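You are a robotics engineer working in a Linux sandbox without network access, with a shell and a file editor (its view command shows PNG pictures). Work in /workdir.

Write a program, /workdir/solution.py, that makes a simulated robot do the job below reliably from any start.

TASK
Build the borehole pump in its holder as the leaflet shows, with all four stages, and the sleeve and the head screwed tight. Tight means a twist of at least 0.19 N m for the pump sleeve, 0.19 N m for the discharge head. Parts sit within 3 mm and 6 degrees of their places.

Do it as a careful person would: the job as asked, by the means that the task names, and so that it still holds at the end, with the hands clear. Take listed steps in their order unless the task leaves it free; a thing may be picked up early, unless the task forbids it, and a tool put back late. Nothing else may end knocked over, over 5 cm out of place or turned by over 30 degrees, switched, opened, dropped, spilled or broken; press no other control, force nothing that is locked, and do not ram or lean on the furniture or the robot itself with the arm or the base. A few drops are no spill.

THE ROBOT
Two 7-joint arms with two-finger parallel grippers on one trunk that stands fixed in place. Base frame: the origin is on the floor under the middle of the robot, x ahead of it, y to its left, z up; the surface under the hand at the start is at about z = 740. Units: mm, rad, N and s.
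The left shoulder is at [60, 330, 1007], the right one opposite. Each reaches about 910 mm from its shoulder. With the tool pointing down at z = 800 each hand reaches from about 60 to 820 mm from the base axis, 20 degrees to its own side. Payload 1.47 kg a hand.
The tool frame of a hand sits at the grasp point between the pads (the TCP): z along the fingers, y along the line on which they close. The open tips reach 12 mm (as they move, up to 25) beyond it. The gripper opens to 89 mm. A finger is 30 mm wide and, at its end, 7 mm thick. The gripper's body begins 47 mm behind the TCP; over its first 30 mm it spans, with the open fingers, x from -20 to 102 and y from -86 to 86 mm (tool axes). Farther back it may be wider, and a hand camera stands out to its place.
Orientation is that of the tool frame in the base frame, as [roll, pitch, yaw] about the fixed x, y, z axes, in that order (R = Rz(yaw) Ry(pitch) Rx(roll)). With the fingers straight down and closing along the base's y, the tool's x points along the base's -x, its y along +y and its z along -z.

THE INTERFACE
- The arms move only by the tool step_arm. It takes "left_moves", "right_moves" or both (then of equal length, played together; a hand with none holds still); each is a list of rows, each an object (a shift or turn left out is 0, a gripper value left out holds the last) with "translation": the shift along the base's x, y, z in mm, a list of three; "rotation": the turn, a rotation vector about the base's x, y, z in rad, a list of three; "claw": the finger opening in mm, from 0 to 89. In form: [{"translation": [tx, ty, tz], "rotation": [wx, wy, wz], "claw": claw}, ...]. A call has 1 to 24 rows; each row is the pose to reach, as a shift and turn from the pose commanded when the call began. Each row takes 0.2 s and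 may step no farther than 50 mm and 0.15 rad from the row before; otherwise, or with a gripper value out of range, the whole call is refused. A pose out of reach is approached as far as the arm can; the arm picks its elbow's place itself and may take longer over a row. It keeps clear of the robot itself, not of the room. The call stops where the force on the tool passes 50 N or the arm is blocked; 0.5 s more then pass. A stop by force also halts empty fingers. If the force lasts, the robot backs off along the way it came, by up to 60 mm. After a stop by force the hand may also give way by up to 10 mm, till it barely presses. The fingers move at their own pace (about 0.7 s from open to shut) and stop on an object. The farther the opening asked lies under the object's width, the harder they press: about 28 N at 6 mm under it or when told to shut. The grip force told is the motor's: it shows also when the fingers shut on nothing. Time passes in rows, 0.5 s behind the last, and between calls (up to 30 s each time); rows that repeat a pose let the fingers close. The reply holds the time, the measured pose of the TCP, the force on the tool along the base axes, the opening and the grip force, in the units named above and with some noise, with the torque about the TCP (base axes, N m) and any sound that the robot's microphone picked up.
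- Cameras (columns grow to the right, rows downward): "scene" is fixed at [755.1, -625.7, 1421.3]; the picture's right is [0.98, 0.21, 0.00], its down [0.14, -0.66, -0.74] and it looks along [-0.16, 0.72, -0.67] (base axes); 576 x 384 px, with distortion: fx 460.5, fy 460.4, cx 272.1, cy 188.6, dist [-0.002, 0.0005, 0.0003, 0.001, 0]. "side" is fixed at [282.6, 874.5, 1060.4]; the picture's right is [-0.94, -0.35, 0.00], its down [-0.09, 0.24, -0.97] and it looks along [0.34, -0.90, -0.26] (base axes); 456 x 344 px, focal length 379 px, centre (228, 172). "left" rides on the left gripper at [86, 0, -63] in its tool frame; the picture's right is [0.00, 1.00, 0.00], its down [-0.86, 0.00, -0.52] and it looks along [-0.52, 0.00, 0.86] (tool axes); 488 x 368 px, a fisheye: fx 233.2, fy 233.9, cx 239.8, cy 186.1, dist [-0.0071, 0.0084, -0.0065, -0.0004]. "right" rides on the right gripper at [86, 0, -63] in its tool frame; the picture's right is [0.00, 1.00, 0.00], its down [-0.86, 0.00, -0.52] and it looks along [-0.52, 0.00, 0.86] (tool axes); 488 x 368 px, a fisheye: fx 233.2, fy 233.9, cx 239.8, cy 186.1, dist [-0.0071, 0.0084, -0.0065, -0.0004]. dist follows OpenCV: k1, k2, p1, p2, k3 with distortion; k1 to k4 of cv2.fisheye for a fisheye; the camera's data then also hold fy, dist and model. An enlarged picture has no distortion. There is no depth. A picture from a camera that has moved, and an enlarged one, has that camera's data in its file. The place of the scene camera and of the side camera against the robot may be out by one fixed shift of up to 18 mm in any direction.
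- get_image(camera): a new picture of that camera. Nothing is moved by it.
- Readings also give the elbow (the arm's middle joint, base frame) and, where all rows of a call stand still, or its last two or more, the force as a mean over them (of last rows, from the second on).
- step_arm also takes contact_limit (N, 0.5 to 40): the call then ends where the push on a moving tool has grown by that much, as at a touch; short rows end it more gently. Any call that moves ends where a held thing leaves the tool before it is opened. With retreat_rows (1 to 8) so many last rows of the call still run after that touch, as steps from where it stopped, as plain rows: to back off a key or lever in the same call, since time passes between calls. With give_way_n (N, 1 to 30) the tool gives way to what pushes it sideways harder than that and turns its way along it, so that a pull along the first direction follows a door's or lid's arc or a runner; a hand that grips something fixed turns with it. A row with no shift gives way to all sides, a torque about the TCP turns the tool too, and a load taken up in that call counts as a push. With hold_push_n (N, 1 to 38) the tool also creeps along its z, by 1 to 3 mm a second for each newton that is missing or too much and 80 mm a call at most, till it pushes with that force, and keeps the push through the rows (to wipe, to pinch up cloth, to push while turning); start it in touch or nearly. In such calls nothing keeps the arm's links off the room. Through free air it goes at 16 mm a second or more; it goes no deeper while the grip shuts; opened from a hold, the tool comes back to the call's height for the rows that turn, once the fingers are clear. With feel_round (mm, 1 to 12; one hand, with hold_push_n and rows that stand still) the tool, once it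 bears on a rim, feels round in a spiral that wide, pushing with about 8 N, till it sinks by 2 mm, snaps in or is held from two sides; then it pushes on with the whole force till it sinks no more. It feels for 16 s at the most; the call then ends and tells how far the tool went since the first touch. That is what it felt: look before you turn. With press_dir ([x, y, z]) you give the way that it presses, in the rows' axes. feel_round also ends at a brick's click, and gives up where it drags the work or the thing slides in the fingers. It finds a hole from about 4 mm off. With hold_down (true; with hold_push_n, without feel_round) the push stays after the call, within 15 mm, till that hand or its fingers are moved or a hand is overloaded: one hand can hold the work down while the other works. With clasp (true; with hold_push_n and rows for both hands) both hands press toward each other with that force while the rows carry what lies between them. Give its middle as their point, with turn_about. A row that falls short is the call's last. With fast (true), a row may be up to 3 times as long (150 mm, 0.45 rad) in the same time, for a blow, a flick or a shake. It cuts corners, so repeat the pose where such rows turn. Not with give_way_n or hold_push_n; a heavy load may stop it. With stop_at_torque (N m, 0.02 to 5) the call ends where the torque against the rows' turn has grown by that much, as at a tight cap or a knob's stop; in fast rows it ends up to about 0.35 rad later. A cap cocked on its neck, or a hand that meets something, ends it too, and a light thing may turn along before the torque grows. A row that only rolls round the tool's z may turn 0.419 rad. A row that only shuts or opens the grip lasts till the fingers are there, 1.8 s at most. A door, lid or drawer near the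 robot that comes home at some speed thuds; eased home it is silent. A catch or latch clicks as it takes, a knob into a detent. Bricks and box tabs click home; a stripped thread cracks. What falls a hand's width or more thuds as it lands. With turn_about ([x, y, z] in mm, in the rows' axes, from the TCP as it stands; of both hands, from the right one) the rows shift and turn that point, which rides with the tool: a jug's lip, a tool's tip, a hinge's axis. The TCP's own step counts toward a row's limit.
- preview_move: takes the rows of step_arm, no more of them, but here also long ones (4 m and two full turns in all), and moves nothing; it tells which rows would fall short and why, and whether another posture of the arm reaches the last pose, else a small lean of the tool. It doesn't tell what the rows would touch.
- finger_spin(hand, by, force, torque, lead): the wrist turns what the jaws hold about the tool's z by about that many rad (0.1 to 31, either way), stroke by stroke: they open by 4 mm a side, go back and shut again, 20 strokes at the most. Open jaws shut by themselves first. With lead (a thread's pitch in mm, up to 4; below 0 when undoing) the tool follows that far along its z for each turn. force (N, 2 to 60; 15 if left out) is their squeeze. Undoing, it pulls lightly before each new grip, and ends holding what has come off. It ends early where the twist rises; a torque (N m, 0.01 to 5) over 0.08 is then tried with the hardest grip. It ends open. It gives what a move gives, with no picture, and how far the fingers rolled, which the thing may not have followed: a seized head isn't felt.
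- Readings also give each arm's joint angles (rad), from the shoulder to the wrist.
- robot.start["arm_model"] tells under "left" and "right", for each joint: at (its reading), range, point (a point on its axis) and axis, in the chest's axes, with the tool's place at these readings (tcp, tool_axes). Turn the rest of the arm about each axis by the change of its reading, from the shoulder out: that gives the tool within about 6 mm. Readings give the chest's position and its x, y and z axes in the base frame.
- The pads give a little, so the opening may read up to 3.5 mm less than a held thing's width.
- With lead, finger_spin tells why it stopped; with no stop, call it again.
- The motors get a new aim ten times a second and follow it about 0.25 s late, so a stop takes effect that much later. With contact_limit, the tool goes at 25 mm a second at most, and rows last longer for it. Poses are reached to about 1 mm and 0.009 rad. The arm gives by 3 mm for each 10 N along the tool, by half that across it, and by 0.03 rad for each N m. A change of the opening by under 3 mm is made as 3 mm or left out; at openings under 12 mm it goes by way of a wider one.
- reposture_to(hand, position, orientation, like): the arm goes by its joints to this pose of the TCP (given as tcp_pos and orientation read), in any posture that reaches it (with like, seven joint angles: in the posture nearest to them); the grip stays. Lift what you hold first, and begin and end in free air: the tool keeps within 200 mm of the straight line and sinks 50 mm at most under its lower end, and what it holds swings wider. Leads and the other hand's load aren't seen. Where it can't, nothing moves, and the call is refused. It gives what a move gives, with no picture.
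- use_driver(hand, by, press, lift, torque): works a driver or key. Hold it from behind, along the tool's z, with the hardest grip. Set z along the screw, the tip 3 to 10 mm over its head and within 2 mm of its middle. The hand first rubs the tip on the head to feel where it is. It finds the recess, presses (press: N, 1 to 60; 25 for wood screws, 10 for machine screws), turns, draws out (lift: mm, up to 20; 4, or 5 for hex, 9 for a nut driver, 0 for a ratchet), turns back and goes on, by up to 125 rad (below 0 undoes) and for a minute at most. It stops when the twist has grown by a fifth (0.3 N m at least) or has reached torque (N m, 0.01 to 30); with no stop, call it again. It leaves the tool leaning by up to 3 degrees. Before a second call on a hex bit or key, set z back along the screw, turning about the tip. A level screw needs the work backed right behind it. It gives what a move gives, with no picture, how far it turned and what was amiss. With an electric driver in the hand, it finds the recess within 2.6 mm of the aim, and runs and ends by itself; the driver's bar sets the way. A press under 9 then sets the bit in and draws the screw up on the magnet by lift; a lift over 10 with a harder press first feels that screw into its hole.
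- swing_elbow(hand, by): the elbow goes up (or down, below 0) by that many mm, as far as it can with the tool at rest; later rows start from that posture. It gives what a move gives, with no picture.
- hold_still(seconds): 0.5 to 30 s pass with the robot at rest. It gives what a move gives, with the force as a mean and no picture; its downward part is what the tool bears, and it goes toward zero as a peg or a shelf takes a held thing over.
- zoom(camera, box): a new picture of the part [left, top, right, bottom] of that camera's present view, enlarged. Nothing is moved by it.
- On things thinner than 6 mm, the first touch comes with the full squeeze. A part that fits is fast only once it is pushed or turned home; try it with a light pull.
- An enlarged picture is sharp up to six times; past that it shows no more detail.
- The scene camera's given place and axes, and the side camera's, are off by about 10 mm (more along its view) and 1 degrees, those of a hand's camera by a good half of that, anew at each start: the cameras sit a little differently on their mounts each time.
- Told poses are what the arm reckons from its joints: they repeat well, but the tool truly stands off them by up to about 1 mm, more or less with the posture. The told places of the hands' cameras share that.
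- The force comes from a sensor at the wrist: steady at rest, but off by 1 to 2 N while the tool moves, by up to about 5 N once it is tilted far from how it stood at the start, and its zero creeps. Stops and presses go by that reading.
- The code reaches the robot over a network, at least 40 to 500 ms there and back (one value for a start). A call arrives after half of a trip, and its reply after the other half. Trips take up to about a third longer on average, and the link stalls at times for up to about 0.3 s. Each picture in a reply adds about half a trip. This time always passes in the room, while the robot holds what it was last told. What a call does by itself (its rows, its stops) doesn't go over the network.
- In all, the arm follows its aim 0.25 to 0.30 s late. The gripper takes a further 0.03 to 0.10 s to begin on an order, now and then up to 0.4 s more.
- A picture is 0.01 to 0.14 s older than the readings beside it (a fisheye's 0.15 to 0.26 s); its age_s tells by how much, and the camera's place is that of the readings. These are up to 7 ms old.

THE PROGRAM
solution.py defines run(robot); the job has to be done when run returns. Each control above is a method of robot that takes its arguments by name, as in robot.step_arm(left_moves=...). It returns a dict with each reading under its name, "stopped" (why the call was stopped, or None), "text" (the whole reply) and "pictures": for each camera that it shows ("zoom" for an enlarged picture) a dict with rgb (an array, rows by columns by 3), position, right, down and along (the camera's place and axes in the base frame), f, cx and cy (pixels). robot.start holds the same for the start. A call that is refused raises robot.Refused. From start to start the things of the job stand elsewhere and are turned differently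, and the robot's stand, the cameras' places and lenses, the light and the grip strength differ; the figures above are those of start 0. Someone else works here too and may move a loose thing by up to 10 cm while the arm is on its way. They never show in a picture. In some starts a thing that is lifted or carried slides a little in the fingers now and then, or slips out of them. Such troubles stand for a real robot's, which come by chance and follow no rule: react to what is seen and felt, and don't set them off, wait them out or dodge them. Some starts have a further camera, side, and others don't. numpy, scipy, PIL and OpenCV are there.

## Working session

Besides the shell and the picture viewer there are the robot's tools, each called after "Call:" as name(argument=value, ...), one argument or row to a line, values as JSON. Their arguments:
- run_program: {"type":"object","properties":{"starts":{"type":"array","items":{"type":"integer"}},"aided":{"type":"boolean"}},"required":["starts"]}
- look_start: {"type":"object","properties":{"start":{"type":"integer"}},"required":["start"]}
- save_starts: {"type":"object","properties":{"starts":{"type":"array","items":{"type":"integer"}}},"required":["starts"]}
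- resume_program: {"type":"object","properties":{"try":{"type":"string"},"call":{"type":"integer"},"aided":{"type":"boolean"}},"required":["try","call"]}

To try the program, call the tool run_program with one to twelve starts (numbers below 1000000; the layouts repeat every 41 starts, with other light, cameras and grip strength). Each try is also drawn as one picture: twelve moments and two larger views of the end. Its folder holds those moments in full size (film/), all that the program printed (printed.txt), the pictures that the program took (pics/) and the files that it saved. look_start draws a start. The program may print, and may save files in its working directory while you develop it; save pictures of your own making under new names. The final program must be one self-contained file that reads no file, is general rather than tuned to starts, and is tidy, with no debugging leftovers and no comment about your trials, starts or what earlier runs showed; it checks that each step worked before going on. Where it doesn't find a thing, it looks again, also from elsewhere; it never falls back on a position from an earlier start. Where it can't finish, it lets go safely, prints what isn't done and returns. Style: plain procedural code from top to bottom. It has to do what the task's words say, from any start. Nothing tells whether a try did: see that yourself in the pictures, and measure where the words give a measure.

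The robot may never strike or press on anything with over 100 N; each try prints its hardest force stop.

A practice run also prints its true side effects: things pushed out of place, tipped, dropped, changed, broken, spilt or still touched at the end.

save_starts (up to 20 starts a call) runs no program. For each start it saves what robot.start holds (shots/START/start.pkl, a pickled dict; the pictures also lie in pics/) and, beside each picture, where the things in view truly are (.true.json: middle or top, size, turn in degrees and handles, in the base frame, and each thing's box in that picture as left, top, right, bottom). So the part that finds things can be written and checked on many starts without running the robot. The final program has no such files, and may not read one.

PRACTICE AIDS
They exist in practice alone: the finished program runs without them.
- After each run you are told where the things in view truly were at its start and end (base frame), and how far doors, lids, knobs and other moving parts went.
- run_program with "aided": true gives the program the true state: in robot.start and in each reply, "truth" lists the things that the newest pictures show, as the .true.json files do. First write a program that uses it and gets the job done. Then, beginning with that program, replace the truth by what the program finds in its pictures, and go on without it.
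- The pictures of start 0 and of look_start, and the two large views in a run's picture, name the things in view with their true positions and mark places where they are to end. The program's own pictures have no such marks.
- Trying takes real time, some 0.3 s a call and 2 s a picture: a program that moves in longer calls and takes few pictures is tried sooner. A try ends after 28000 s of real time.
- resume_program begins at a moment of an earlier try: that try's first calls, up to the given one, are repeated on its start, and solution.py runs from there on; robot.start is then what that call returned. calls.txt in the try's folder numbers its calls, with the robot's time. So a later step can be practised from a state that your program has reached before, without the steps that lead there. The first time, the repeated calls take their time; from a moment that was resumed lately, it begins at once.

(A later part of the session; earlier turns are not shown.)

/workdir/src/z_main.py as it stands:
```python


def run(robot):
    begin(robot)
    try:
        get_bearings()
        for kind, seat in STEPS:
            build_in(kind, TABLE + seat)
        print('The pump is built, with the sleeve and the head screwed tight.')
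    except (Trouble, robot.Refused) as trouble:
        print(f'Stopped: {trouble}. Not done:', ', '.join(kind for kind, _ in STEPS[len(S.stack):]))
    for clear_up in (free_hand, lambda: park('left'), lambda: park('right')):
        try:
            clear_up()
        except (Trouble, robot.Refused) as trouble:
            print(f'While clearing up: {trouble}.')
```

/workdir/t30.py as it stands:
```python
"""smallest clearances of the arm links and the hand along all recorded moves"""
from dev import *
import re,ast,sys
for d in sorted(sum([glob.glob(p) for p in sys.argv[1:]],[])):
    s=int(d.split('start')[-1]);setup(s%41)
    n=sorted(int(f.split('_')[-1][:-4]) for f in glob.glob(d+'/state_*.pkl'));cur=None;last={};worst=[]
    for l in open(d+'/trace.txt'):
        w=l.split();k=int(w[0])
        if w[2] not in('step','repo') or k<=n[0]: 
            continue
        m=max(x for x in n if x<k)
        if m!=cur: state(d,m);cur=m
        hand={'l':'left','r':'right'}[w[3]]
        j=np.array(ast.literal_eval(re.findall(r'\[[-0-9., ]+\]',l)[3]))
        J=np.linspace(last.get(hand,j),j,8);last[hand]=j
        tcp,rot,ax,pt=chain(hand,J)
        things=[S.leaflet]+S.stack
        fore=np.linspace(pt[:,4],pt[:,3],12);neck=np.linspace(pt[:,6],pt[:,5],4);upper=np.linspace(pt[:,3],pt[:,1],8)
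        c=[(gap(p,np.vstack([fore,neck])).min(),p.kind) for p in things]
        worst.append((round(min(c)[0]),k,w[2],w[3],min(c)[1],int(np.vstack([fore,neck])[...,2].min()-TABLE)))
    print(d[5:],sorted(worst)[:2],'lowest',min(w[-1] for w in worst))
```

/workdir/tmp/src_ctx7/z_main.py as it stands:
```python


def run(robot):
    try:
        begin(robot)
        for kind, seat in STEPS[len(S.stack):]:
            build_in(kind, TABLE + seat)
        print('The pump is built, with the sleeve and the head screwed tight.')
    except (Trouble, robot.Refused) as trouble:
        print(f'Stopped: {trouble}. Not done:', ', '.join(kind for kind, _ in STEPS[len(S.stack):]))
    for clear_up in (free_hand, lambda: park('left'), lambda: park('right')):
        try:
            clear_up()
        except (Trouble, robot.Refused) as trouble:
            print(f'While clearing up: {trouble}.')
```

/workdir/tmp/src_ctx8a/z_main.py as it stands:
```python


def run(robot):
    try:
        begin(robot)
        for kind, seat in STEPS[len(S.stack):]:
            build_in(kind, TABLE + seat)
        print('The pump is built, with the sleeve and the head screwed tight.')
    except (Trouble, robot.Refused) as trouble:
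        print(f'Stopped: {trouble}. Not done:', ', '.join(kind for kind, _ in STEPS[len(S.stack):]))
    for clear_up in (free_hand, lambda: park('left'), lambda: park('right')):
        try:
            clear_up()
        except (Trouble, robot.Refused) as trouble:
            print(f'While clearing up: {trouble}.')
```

Call:
run_program(
  starts=[245,243,228,259,262,267,271,274,250,248],
  aided=true,
)

```text
start 245: the program ran to its end; ended at 872 s after 477 calls; force stops 0; side effects: none; picture: runs/053_start245/film.png
truly, at the start (base frame, mm): inlet body middle [659.0, 158.0, 813.0], turned 165.0 degrees; inlet screen middle [658.0, 483.0, 752.0], turned 78.0 degrees; stage impeller middle [648.0, 259.0, 749.0], turned -113.0 degrees; stage diffuser middle [369.0, 172.0, 750.0], turned 62.0 degrees; stage impeller middle [479.0, 139.0, 749.0], turned -26.0 degrees; stage diffuser middle [331.0, 6.0, 750.0], turned -72.0 degrees; stage impeller middle [777.0, 112.0, 749.0], turned -99.0 degrees; stage diffuser middle [637.0, 58.0, 750.0], turned -28.0 degrees; stage impeller middle [386.0, 550.0, 749.0], turned 178.0 degrees; stage diffuser middle [627.0, -208.0, 750.0], turned -96.0 degrees; bearing spider middle [402.0, 276.0, 748.0], turned -171.0 degrees; flanged shaft bush middle [532.0, 317.0, 752.0], turned 42.0 degrees; valve seat middle [550.0, -115.0, 749.0], turned -112.0 degrees; valve poppet middle [472.0, -73.0, 754.0], turned 73.0 degrees; pump sleeve middle [764.0, -52.0, 769.0], turned 118.0 degrees; discharge head middle [456.0, 32.0, 762.0], turned 70.0 degrees
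truly, at the end (base frame, mm): inlet body middle [570.0, 180.0, 821.0], turned 89.0 degrees; inlet screen middle [569.0, 180.0, 770.0], turned -150.0 degrees; stage impeller middle [570.0, 180.0, 823.0], turned -151.0 degrees; stage diffuser middle [570.0, 180.0, 844.0], turned 165.0 degrees; stage impeller middle [570.0, 180.0, 803.0], turned -30.0 degrees; stage diffuser middle [570.0, 180.0, 824.0], turned 60.0 degrees; stage impeller middle [570.0, 180.0, 863.0], turned 33.0 degrees; stage diffuser middle [570.0, 179.0, 804.0], turned 77.0 degrees; stage impeller middle [570.0, 180.0, 843.0], turned -149.0 degrees; stage diffuser middle [570.0, 180.0, 864.0], turned 9.0 degrees; bearing spider middle [570.0, 180.0, 882.0], turned -80.0 degrees; flanged shaft bush middle [570.0, 180.0, 886.0], turned 114.0 degrees; valve seat middle [570.0, 180.0, 899.0], turned 9.0 degrees; valve poppet middle [570.0, 179.0, 915.0], turned -165.0 degrees; pump sleeve middle [570.0, 180.0, 850.0], turned 20.0 degrees; discharge head middle [570.0, 180.0, 932.0], turned -174.0 degrees
The pump is built, with the sleeve and the head screwed tight.

start 243: the program ran to its end; ended at 885 s after 482 calls; force stops 0; side effects: none; picture: runs/053_start243/film.png
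truly, at the start (base frame, mm): inlet body middle [473.0, 254.0, 813.0], turned 141.0 degrees; inlet screen middle [474.0, 141.0, 752.0], turned -96.0 degrees; stage impeller middle [392.0, -98.0, 749.0], turned 159.0 degrees; stage diffuser middle [488.0, -406.0, 750.0], turned -18.0 degrees; stage impeller middle [562.0, 81.0, 749.0], turned 90.0 degrees; stage diffuser middle [794.0, -151.0, 750.0], turned -140.0 degrees; stage impeller middle [676.0, 214.0, 749.0], turned 54.0 degrees; stage diffuser middle [554.0, -117.0, 750.0], turned -95.0 degrees; stage impeller middle [568.0, 140.0, 749.0], turned 11.0 degrees; stage diffuser middle [645.0, -26.0, 750.0], turned 21.0 degrees; bearing spider middle [712.0, 54.0, 748.0], turned -79.0 degrees; flanged shaft bush middle [603.0, 400.0, 752.0], turned -46.0 degrees; valve seat middle [753.0, -367.0, 749.0], turned -17.0 degrees; valve poppet middle [487.0, -186.0, 754.0], turned 120.0 degrees; pump sleeve middle [694.0, -239.0, 769.0], turned 88.0 degrees; discharge head middle [612.0, -406.0, 762.0], turned 71.0 degrees
truly, at the end (base frame, mm): inlet body middle [570.0, -20.0, 821.0], turned 89.0 degrees; inlet screen middle [569.0, -20.0, 770.0], turned -111.0 degrees; stage impeller middle [570.0, -20.0, 863.0], turned -91.0 degrees; stage diffuser middle [570.0, -20.0, 844.0], turned 115.0 degrees; stage impeller middle [570.0, -20.0, 803.0], turned 29.0 degrees; stage diffuser middle [570.0, -20.0, 864.0], turned -125.0 degrees; stage impeller middle [570.0, -20.0, 823.0], turned 149.0 degrees; stage diffuser middle [570.0, -20.0, 824.0], turned -34.0 degrees; stage impeller middle [570.0, -20.0, 843.0], turned 88.0 degrees; stage diffuser middle [570.0, -21.0, 804.0], turned -10.0 degrees; bearing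 spider middle [570.0, -20.0, 882.0], turned 9.0 degrees; flanged shaft bush middle [570.0, -20.0, 886.0], turned 12.0 degrees; valve seat middle [570.0, -20.0, 899.0], turned 44.0 degrees; valve poppet middle [570.0, -20.0, 915.0], turned -137.0 degrees; pump sleeve middle [570.0, -20.0, 850.0], turned 28.0 degrees; discharge head middle [570.0, -20.0, 932.0], turned -158.0 degrees
Trying again: the seat was not gripped.
The pump is built, with the sleeve and the head screwed tight.

start 228: the program ran to its end; ended at 1002 s after 545 calls; force stops 0; side effects: none; picture: runs/053_start228/film.png
truly, at the start (base frame, mm): inlet body middle [558.0, 187.0, 813.0], turned -179.0 degrees; inlet screen middle [530.0, 345.0, 752.0], turned -73.0 degrees; stage impeller middle [645.0, 289.0, 749.0], turned 140.0 degrees; stage diffuser middle [716.0, -77.0, 750.0], turned -7.0 degrees; stage impeller middle [528.0, 47.0, 749.0], turned 163.0 degrees; stage diffuser middle [724.0, 47.0, 750.0], turned 140.0 degrees; stage impeller middle [484.0, -94.0, 749.0], turned 180.0 degrees; stage diffuser middle [624.0, -302.0, 750.0], turned 0.0 degrees; stage impeller middle [724.0, 254.0, 749.0], turned -158.0 degrees; stage diffuser middle [753.0, -168.0, 750.0], turned 128.0 degrees; bearing spider middle [654.0, 409.0, 748.0], turned -177.0 degrees; flanged shaft bush middle [412.0, 220.0, 752.0], turned 67.0 degrees; valve seat middle [658.0, -181.0, 749.0], turned 174.0 degrees; valve poppet middle [837.0, -49.0, 754.0], turned -26.0 degrees; pump sleeve middle [357.0, -79.0, 769.0], turned 4.0 degrees; discharge head middle [572.0, -99.0, 762.0], turned 98.0 degrees
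truly, at the end (base frame, mm): inlet body middle [620.0, 30.0, 821.0], turned -91.0 degrees; inlet screen middle [620.0, 30.0, 770.0], turned -120.0 degrees; stage impeller middle [620.0, 30.0, 843.0], turned -153.0 degrees; stage diffuser middle [620.0, 31.0, 844.0], turned -82.0 degrees; stage impeller middle [620.0, 30.0, 803.0], turned 150.0 degrees; stage diffuser middle [620.0, 30.0, 804.0], turned -162.0 degrees; stage impeller middle [620.0, 30.0, 863.0], turned 148.0 degrees; stage diffuser middle [620.0, 31.0, 824.0], turned 119.0 degrees; stage impeller middle [620.0, 30.0, 823.0], turned -90.0 degrees; stage diffuser middle [620.0, 30.0, 864.0], turned -145.0 degrees; bearing spider middle [620.0, 30.0, 882.0], turned -118.0 degrees; flanged shaft bush middle [620.0, 30.0, 886.0], turned 33.0 degrees; valve seat middle [620.0, 30.0, 899.0], turned -80.0 degrees; valve poppet middle [621.0, 31.0, 915.0], turned -28.0 degrees; pump sleeve middle [620.0, 30.0, 850.0], turned 134.0 degrees; discharge head middle [620.0, 30.0, 932.0], turned -163.0 degrees
Trying again: the impeller was not gripped.
Trying again: the impeller slipped out of the fingers.
The pump is built, with the sleeve and the head screwed tight.

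start 259: the program ran to its end; ended at 971 s after 474 calls; force stops 0; side effects: none; picture: runs/053_start259/film.png
truly, at the start (base frame, mm): inlet body middle [463.0, 131.0, 813.0], turned -80.0 degrees; inlet screen middle [371.0, 22.0, 752.0], turned 35.0 degrees; stage impeller middle [707.0, 360.0, 749.0], turned -110.0 degrees; stage diffuser middle [644.0, -138.0, 750.0], turned -10.0 degrees; stage impeller middle [598.0, 398.0, 749.0], turned -18.0 degrees; stage diffuser middle [786.0, -309.0, 750.0], turned 113.0 degrees; stage impeller middle [629.0, 83.0, 749.0], turned -30.0 degrees; stage diffuser middle [561.0, -244.0, 750.0], turned -115.0 degrees; stage impeller middle [666.0, 239.0, 749.0], turned 166.0 degrees; stage diffuser middle [506.0, -398.0, 750.0], turned -47.0 degrees; bearing spider middle [328.0, 170.0, 748.0], turned -108.0 degrees; flanged shaft bush middle [648.0, -75.0, 752.0], turned 15.0 degrees; valve seat middle [350.0, -310.0, 749.0], turned -162.0 degrees; valve poppet middle [503.0, -76.0, 754.0], turned 99.0 degrees; pump sleeve middle [439.0, -127.0, 769.0], turned -52.0 degrees; discharge head middle [733.0, -181.0, 762.0], turned 30.0 degrees
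truly, at the end (base frame, mm): inlet body middle [570.0, -20.0, 821.0], turned -92.0 degrees; inlet screen middle [570.0, -19.0, 770.0], turned -148.0 degrees; stage impeller middle [570.0, -20.0, 863.0], turned -91.0 degrees; stage diffuser middle [570.0, -20.0, 824.0], turned 96.0 degrees; stage impeller middle [570.0, -20.0, 823.0], turned 29.0 degrees; stage diffuser middle [570.0, -20.0, 864.0], turned -157.0 degrees; stage impeller middle [570.0, -20.0, 803.0], turned 29.0 degrees; stage diffuser middle [570.0, -20.0, 844.0], turned 2.0 degrees; stage impeller middle [570.0, -20.0, 843.0], turned -91.0 degrees; stage diffuser middle [570.0, -20.0, 804.0], turned 92.0 degrees; bearing spider middle [570.0, -20.0, 882.0], turned -49.0 degrees; flanged shaft bush middle [570.0, -20.0, 886.0], turned 51.0 degrees; valve seat middle [570.0, -20.0, 899.0], turned -58.0 degrees; valve poppet middle [570.0, -20.0, 915.0], turned 176.0 degrees; pump sleeve middle [570.0, -20.0, 850.0], turned -32.0 degrees; discharge head middle [570.0, -20.0, 932.0], turned 148.0 degrees
The pump is built, with the sleeve and the head screwed tight.

start 262: the program ran to its end; ended at 932 s after 490 calls; force stops 0; side effects: none; picture: runs/053_start262/film.png
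truly, at the start (base frame, mm): inlet body middle [811.0, -95.0, 813.0], turned 99.0 degrees; inlet screen middle [597.0, 180.0, 752.0], turned -162.0 degrees; stage impeller middle [499.0, 326.0, 749.0], turned -59.0 degrees; stage diffuser middle [302.0, -122.0, 750.0], turned -95.0 degrees; stage impeller middle [658.0, 365.0, 749.0], turned 145.0 degrees; stage diffuser middle [828.0, -253.0, 750.0], turned -177.0 degrees; stage impeller middle [401.0, 82.0, 749.0], turned -124.0 degrees; stage diffuser middle [588.0, -80.0, 750.0], turned -18.0 degrees; stage impeller middle [589.0, 284.0, 749.0], turned -79.0 degrees; stage diffuser middle [473.0, -231.0, 750.0], turned 120.0 degrees; bearing spider middle [351.0, 174.0, 748.0], turned -88.0 degrees; flanged shaft bush middle [517.0, 24.0, 752.0], turned 170.0 degrees; valve seat middle [465.0, -346.0, 749.0], turned 22.0 degrees; valve poppet middle [404.0, -57.0, 754.0], turned 41.0 degrees; pump sleeve middle [690.0, 8.0, 769.0], turned 158.0 degrees; discharge head middle [638.0, -221.0, 762.0], turned -90.0 degrees
truly, at the end (base frame, mm): inlet body middle [570.0, 30.0, 821.0], turned 92.0 degrees; inlet screen middle [570.0, 30.0, 770.0], turned 154.0 degrees; stage impeller middle [570.0, 31.0, 843.0], turned -29.0 degrees; stage diffuser middle [570.0, 31.0, 844.0], turned -78.0 degrees; stage impeller middle [570.0, 30.0, 823.0], turned 151.0 degrees; stage diffuser middle [570.0, 30.0, 864.0], turned -143.0 degrees; stage impeller middle [570.0, 31.0, 863.0], turned -28.0 degrees; stage diffuser middle [571.0, 30.0, 804.0], turned 40.0 degrees; stage impeller middle [570.0, 30.0, 803.0], turned 31.0 degrees; stage diffuser middle [570.0, 30.0, 824.0], turned -135.0 degrees; bearing spider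 middle [570.0, 31.0, 882.0], turned -100.0 degrees; flanged shaft bush middle [570.0, 30.0, 886.0], turned -78.0 degrees; valve seat middle [570.0, 31.0, 899.0], turned 83.0 degrees; valve poppet middle [570.0, 30.0, 915.0], turned 161.0 degrees; pump sleeve middle [570.0, 30.0, 850.0], turned -17.0 degrees; discharge head middle [570.0, 30.0, 932.0], turned 30.0 degrees
The pump is built, with the sleeve and the head screwed tight.

start 267: the program ran to its end; ended at 1137 s after 518 calls; force stops 0; side effects: none; picture: runs/053_start267/film.png
truly, at the start (base frame, mm): inlet body middle [678.0, 52.0, 813.0], turned -171.0 degrees; inlet screen middle [434.0, 125.0, 752.0], turned 171.0 degrees; stage impeller middle [442.0, 26.0, 749.0], turned -27.0 degrees; stage diffuser middle [489.0, -145.0, 750.0], turned -90.0 degrees; stage impeller middle [678.0, 232.0, 749.0], turned -50.0 degrees; stage diffuser middle [503.0, -65.0, 750.0], turned -174.0 degrees; stage impeller middle [532.0, 255.0, 749.0], turned -136.0 degrees; stage diffuser middle [627.0, -32.0, 750.0], turned 156.0 degrees; stage impeller middle [690.0, 402.0, 749.0], turned 136.0 degrees; stage diffuser middle [602.0, -157.0, 750.0], turned 62.0 degrees; bearing spider middle [497.0, 461.0, 748.0], turned 37.0 degrees; flanged shaft bush middle [533.0, 311.0, 752.0], turned 107.0 degrees; valve seat middle [644.0, -252.0, 749.0], turned 156.0 degrees; valve poppet middle [509.0, 52.0, 754.0], turned -137.0 degrees; pump sleeve middle [773.0, -198.0, 769.0], turned -107.0 degrees; discharge head middle [777.0, -48.0, 762.0], turned 40.0 degrees
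truly, at the end (base frame, mm): inlet body middle [570.0, 80.0, 821.0], turned -90.0 degrees; inlet screen middle [569.0, 80.0, 770.0], turned 29.0 degrees; stage impeller middle [570.0, 80.0, 863.0], turned 90.0 degrees; stage diffuser middle [570.0, 79.0, 864.0], turned 31.0 degrees; stage impeller middle [570.0, 80.0, 823.0], turned 31.0 degrees; stage diffuser middle [570.0, 79.0, 844.0], turned -66.0 degrees; stage impeller middle [570.0, 80.0, 843.0], turned -30.0 degrees; stage diffuser middle [570.0, 80.0, 804.0], turned -130.0 degrees; stage impeller middle [570.0, 80.0, 803.0], turned -149.0 degrees; stage diffuser middle [570.0, 79.0, 824.0], turned -174.0 degrees; bearing spider middle [570.0, 79.0, 882.0], turned 81.0 degrees; flanged shaft bush middle [570.0, 80.0, 886.0], turned 179.0 degrees; valve seat middle [570.0, 79.0, 899.0], turned -70.0 degrees; valve poppet middle [570.0, 80.0, 915.0], turned -167.0 degrees; pump sleeve middle [570.0, 80.0, 850.0], turned -41.0 degrees; discharge head middle [570.0, 80.0, 932.0], turned 98.0 degrees
Trying again: the poppet was not gripped.
The pump is built, with the sleeve and the head screwed tight.

start 271: the program ran to its end; ended at 888 s after 495 calls; force stops 0; side effects: none; picture: runs/053_start271/film.png
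truly, at the start (base frame, mm): inlet body middle [620.0, -136.0, 813.0], turned -18.0 degrees; inlet screen middle [583.0, 222.0, 752.0], turned 36.0 degrees; stage impeller middle [488.0, 136.0, 749.0], turned -125.0 degrees; stage diffuser middle [387.0, -3.0, 750.0], turned 171.0 degrees; stage impeller middle [495.0, -17.0, 749.0], turned 146.0 degrees; stage diffuser middle [413.0, -99.0, 750.0], turned 59.0 degrees; stage impeller middle [740.0, 215.0, 749.0], turned 48.0 degrees; stage diffuser middle [540.0, -225.0, 750.0], turned -70.0 degrees; stage impeller middle [706.0, 394.0, 749.0], turned 38.0 degrees; stage diffuser middle [646.0, 77.0, 750.0], turned -3.0 degrees; bearing spider middle [426.0, 327.0, 748.0], turned -31.0 degrees; flanged shaft bush middle [514.0, 69.0, 752.0], turned -165.0 degrees; valve seat middle [598.0, -378.0, 749.0], turned 108.0 degrees; valve poppet middle [643.0, 11.0, 754.0], turned 123.0 degrees; pump sleeve middle [832.0, -107.0, 769.0], turned 163.0 degrees; discharge head middle [728.0, -251.0, 762.0], turned 67.0 degrees
truly, at the end (base frame, mm): inlet body middle [570.0, 30.0, 821.0], turned 90.0 degrees; inlet screen middle [570.0, 30.0, 770.0], turned -24.0 degrees; stage impeller middle [570.0, 30.0, 863.0], turned -84.0 degrees; stage diffuser middle [570.0, 30.0, 864.0], turned -84.0 degrees; stage impeller middle [570.0, 30.0, 803.0], turned 90.0 degrees; stage diffuser middle [570.0, 31.0, 844.0], turned 180.0 degrees; stage impeller middle [570.0, 30.0, 843.0], turned 150.0 degrees; stage diffuser middle [570.0, 30.0, 824.0], turned 51.0 degrees; stage impeller middle [570.0, 30.0, 823.0], turned 90.0 degrees; stage diffuser middle [571.0, 30.0, 804.0], turned -32.0 degrees; bearing spider middle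 [570.0, 30.0, 882.0], turned -150.0 degrees; flanged shaft bush middle [570.0, 30.0, 886.0], turned -113.0 degrees; valve seat middle [570.0, 30.0, 899.0], turned -116.0 degrees; valve poppet middle [571.0, 30.0, 915.0], turned 168.0 degrees; pump sleeve middle [570.0, 30.0, 850.0], turned -54.0 degrees; discharge head middle [570.0, 30.0, 932.0], turned -173.0 degrees
The pump is built, with the sleeve and the head screwed tight.

start 274: the program ran to its end; ended at 1131 s after 581 calls; force stops 0; side effects: none; picture: runs/053_start274/film.png
truly, at the start (base frame, mm): inlet body middle [702.0, 48.0, 813.0], turned 113.0 degrees; inlet screen middle [627.0, 366.0, 752.0], turned -122.0 degrees; stage impeller middle [572.0, 464.0, 749.0], turned 73.0 degrees; stage diffuser middle [529.0, -74.0, 750.0], turned -75.0 degrees; stage impeller middle [493.0, 245.0, 749.0], turned -131.0 degrees; stage diffuser middle [529.0, -173.0, 750.0], turned -157.0 degrees; stage impeller middle [560.0, 283.0, 749.0], turned 88.0 degrees; stage diffuser middle [494.0, 75.0, 750.0], turned 102.0 degrees; stage impeller middle [483.0, 342.0, 749.0], turned 166.0 degrees; stage diffuser middle [339.0, -14.0, 750.0], turned 145.0 degrees; bearing spider middle [681.0, 256.0, 748.0], turned -122.0 degrees; flanged shaft bush middle [394.0, 154.0, 752.0], turned -109.0 degrees; valve seat middle [332.0, -255.0, 749.0], turned 119.0 degrees; valve poppet middle [628.0, 85.0, 754.0], turned 83.0 degrees; pump sleeve middle [785.0, -93.0, 769.0], turned -65.0 degrees; discharge head middle [573.0, -263.0, 762.0], turned -79.0 degrees
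truly, at the end (base frame, mm): inlet body middle [570.0, 80.0, 821.0], turned 88.0 degrees; inlet screen middle [570.0, 80.0, 770.0], turned 39.0 degrees; stage impeller middle [570.0, 80.0, 843.0], turned 89.0 degrees; stage diffuser middle [570.0, 80.0, 824.0], turned 30.0 degrees; stage impeller middle [570.0, 80.0, 823.0], turned -31.0 degrees; stage diffuser middle [570.0, 80.0, 864.0], turned -38.0 degrees; stage impeller middle [570.0, 80.0, 803.0], turned 149.0 degrees; stage diffuser middle [571.0, 80.0, 804.0], turned -30.0 degrees; stage impeller middle [570.0, 80.0, 863.0], turned 89.0 degrees; stage diffuser middle [570.0, 80.0, 844.0], turned -98.0 degrees; bearing spider middle [570.0, 80.0, 882.0], turned -49.0 degrees; flanged shaft bush middle [570.0, 80.0, 886.0], turned -170.0 degrees; valve seat middle [570.0, 80.0, 899.0], turned -61.0 degrees; valve poppet middle [569.0, 80.0, 915.0], turned -31.0 degrees; pump sleeve middle [570.0, 80.0, 850.0], turned 58.0 degrees; discharge head middle [570.0, 80.0, 932.0], turned 59.0 degrees
Trying again: the impeller was not gripped.
Trying again: the sleeve is no longer where it was.
Trying again: the sleeve slipped out of the fingers.
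The pump is built, with the sleeve and the head screwed tight.

start 250: the program ran to its end; ended at 1126 s after 514 calls; force stops 0; side effects: none; picture: runs/053_start250/film.png
truly, at the start (base frame, mm): inlet body middle [714.0, 321.0, 813.0], turned -107.0 degrees; inlet screen middle [766.0, 477.0, 752.0], turned 84.0 degrees; stage impeller middle [491.0, 75.0, 749.0], turned 27.0 degrees; stage diffuser middle [670.0, -186.0, 750.0], turned -20.0 degrees; stage impeller middle [790.0, 224.0, 749.0], turned -118.0 degrees; stage diffuser middle [587.0, 65.0, 750.0], turned -102.0 degrees; stage impeller middle [560.0, 147.0, 749.0], turned 11.0 degrees; stage diffuser middle [650.0, -316.0, 750.0], turned -3.0 degrees; stage impeller middle [609.0, 446.0, 749.0], turned 123.0 degrees; stage diffuser middle [733.0, -343.0, 750.0], turned -87.0 degrees; bearing spider middle [517.0, 283.0, 748.0], turned 81.0 degrees; flanged shaft bush middle [681.0, 162.0, 752.0], turned -136.0 degrees; valve seat middle [509.0, -221.0, 749.0], turned 101.0 degrees; valve poppet middle [780.0, -201.0, 754.0], turned -171.0 degrees; pump sleeve middle [857.0, -86.0, 769.0], turned -6.0 degrees; discharge head middle [787.0, 91.0, 762.0], turned 110.0 degrees
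truly, at the end (base frame, mm): inlet body middle [670.0, 80.0, 821.0], turned -91.0 degrees; inlet screen middle [670.0, 80.0, 770.0], turned 56.0 degrees; stage impeller middle [670.0, 80.0, 843.0], turned 144.0 degrees; stage diffuser middle [671.0, 79.0, 864.0], turned 67.0 degrees; stage impeller middle [670.0, 80.0, 863.0], turned -93.0 degrees; stage diffuser middle [670.0, 80.0, 804.0], turned -103.0 degrees; stage impeller middle [670.0, 80.0, 803.0], turned 91.0 degrees; stage diffuser middle [670.0, 80.0, 844.0], turned 100.0 degrees; stage impeller middle [670.0, 80.0, 823.0], turned -151.0 degrees; stage diffuser middle [670.0, 79.0, 824.0], turned 29.0 degrees; bearing spider middle [670.0, 80.0, 882.0], turned 164.0 degrees; flanged shaft bush middle [670.0, 80.0, 886.0], turned 12.0 degrees; valve seat middle [670.0, 80.0, 899.0], turned -171.0 degrees; valve poppet middle [670.0, 81.0, 915.0], turned -106.0 degrees; pump sleeve middle [670.0, 80.0, 850.0], turned -88.0 degrees; discharge head middle [670.0, 80.0, 932.0], turned 122.0 degrees
Trying again: the body slipped out of the fingers.
The pump is built, with the sleeve and the head screwed tight.

start 248: the program ran to its end; ended at 1025 s after 486 calls; force stops 0; side effects: none; picture: runs/053_start248/film.png
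truly, at the start (base frame, mm): inlet body middle [675.0, 74.0, 813.0], turned 171.0 degrees; inlet screen middle [508.0, 302.0, 752.0], turned 139.0 degrees; stage impeller middle [497.0, 101.0, 749.0], turned -107.0 degrees; stage diffuser middle [550.0, -82.0, 750.0], turned -15.0 degrees; stage impeller middle [720.0, 206.0, 749.0], turned 99.0 degrees; stage diffuser middle [511.0, -198.0, 750.0], turned 109.0 degrees; stage impeller middle [467.0, -77.0, 749.0], turned -142.0 degrees; stage diffuser middle [447.0, -324.0, 750.0], turned 28.0 degrees; stage impeller middle [635.0, 199.0, 749.0], turned 90.0 degrees; stage diffuser middle [705.0, -332.0, 750.0], turned -125.0 degrees; bearing spider middle [454.0, 392.0, 748.0], turned -147.0 degrees; flanged shaft bush middle [460.0, 193.0, 752.0], turned 67.0 degrees; valve seat middle [307.0, -78.0, 749.0], turned 152.0 degrees; valve poppet middle [540.0, 168.0, 754.0], turned 51.0 degrees; pump sleeve middle [662.0, -62.0, 769.0], turned 17.0 degrees; discharge head middle [710.0, -206.0, 762.0], turned 118.0 degrees
truly, at the end (base frame, mm): inlet body middle [570.0, 30.0, 821.0], turned 89.0 degrees; inlet screen middle [570.0, 30.0, 770.0], turned 121.0 degrees; stage impeller middle [570.0, 30.0, 803.0], turned -151.0 degrees; stage diffuser middle [571.0, 30.0, 804.0], turned 60.0 degrees; stage impeller middle [570.0, 31.0, 863.0], turned -151.0 degrees; stage diffuser middle [570.0, 31.0, 844.0], turned -166.0 degrees; stage impeller middle [570.0, 30.0, 843.0], turned -31.0 degrees; stage diffuser middle [570.0, 30.0, 864.0], turned 70.0 degrees; stage impeller middle [570.0, 30.0, 823.0], turned 148.0 degrees; stage diffuser middle [571.0, 30.0, 824.0], turned -7.0 degrees; bearing spider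 middle [570.0, 30.0, 882.0], turned 121.0 degrees; flanged shaft bush middle [570.0, 30.0, 886.0], turned 159.0 degrees; valve seat middle [570.0, 30.0, 899.0], turned 90.0 degrees; valve poppet middle [571.0, 30.0, 915.0], turned 142.0 degrees; pump sleeve middle [570.0, 30.0, 850.0], turned -31.0 degrees; discharge head middle [570.0, 30.0, 932.0], turned -125.0 degrees
Trying again: the diffuser was not gripped.
The pump is built, with the sleeve and the head screwed tight.
```

```bash
cd /workdir; ls; cat mk.sh; ./mk.sh final; wc solution.py; python3 t30.py 'runs/053_*' | tail -20
```

```text
__pycache__
cal0.py
cam.py
dev.py
e.py
last.sh
lib0.py
mk.sh
mont.py
pics
prof.py
runs
shots
solution.py
src
start0
stats.py
t1.py
t10.py
t11.py
t12.py
t13.py
t14.py
t15.py
t16.py
t17.py
t18.py
t19.py
t2.py
t20.py
t21.py
t22.py
t23.py
t24.py
t25.py
t26.py
t27.py
t28.py
t29.py
t3.py
t30.py
t4.py
t5.py
t6.py
t7.py
t8.py
t9.py
tmp
#!/bin/bash
cd /workdir
if [ "$1" = final ]; then cat src/[a-k]_*.py src/z_main.py | grep -Ev '^\s*note(_truth|_state)?\(' > solution.py
else cat src/[a-l]_*.py src/${1:-z_main.py} > solution.py; fi
python3 -m py_compile solution.py; wc -l solution.py
1537 solution.py
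 1537 10048 75102 solution.py
053_start228 [(66, 484, 'step', 'l', 'seat', 81), (73, 483, 'step', 'l', 'diffuser', 67)] lowest 67
053_start243 [(77, 151, 'step', 'l', 'body', 181), (77, 152, 'step', 'l', 'body', 181)] lowest 66
053_start245 [(98, 128, 'step', 'l', 'body', 175), (98, 129, 'step', 'l', 'body', 175)] lowest 135
053_start248 [(101, 129, 'step', 'l', 'body', 173), (101, 130, 'step', 'l', 'body', 173)] lowest 122
053_start250 [(84, 182, 'step', 'l', 'body', 182), (84, 183, 'step', 'l', 'body', 182)] lowest 134
053_start259 [(82, 330, 'step', 'r', 'spider', 190), (82, 331, 'step', 'r', 'spider', 190)] lowest 67
053_start262 [(107, 161, 'step', 'l', 'body', 260), (107, 162, 'step', 'l', 'body', 260)] lowest 135
053_start267 [(89, 124, 'step', 'r', 'body', 135), (89, 125, 'step', 'r', 'body', 135)] lowest 135
053_start271 [(88, 163, 'step', 'l', 'body', 176), (88, 164, 'step', 'l', 'body', 176)] lowest 69
053_start274 [(78, 190, 'step', 'r', 'body', 182), (78, 191, 'step', 'r', 'body', 182)] lowest 134
```

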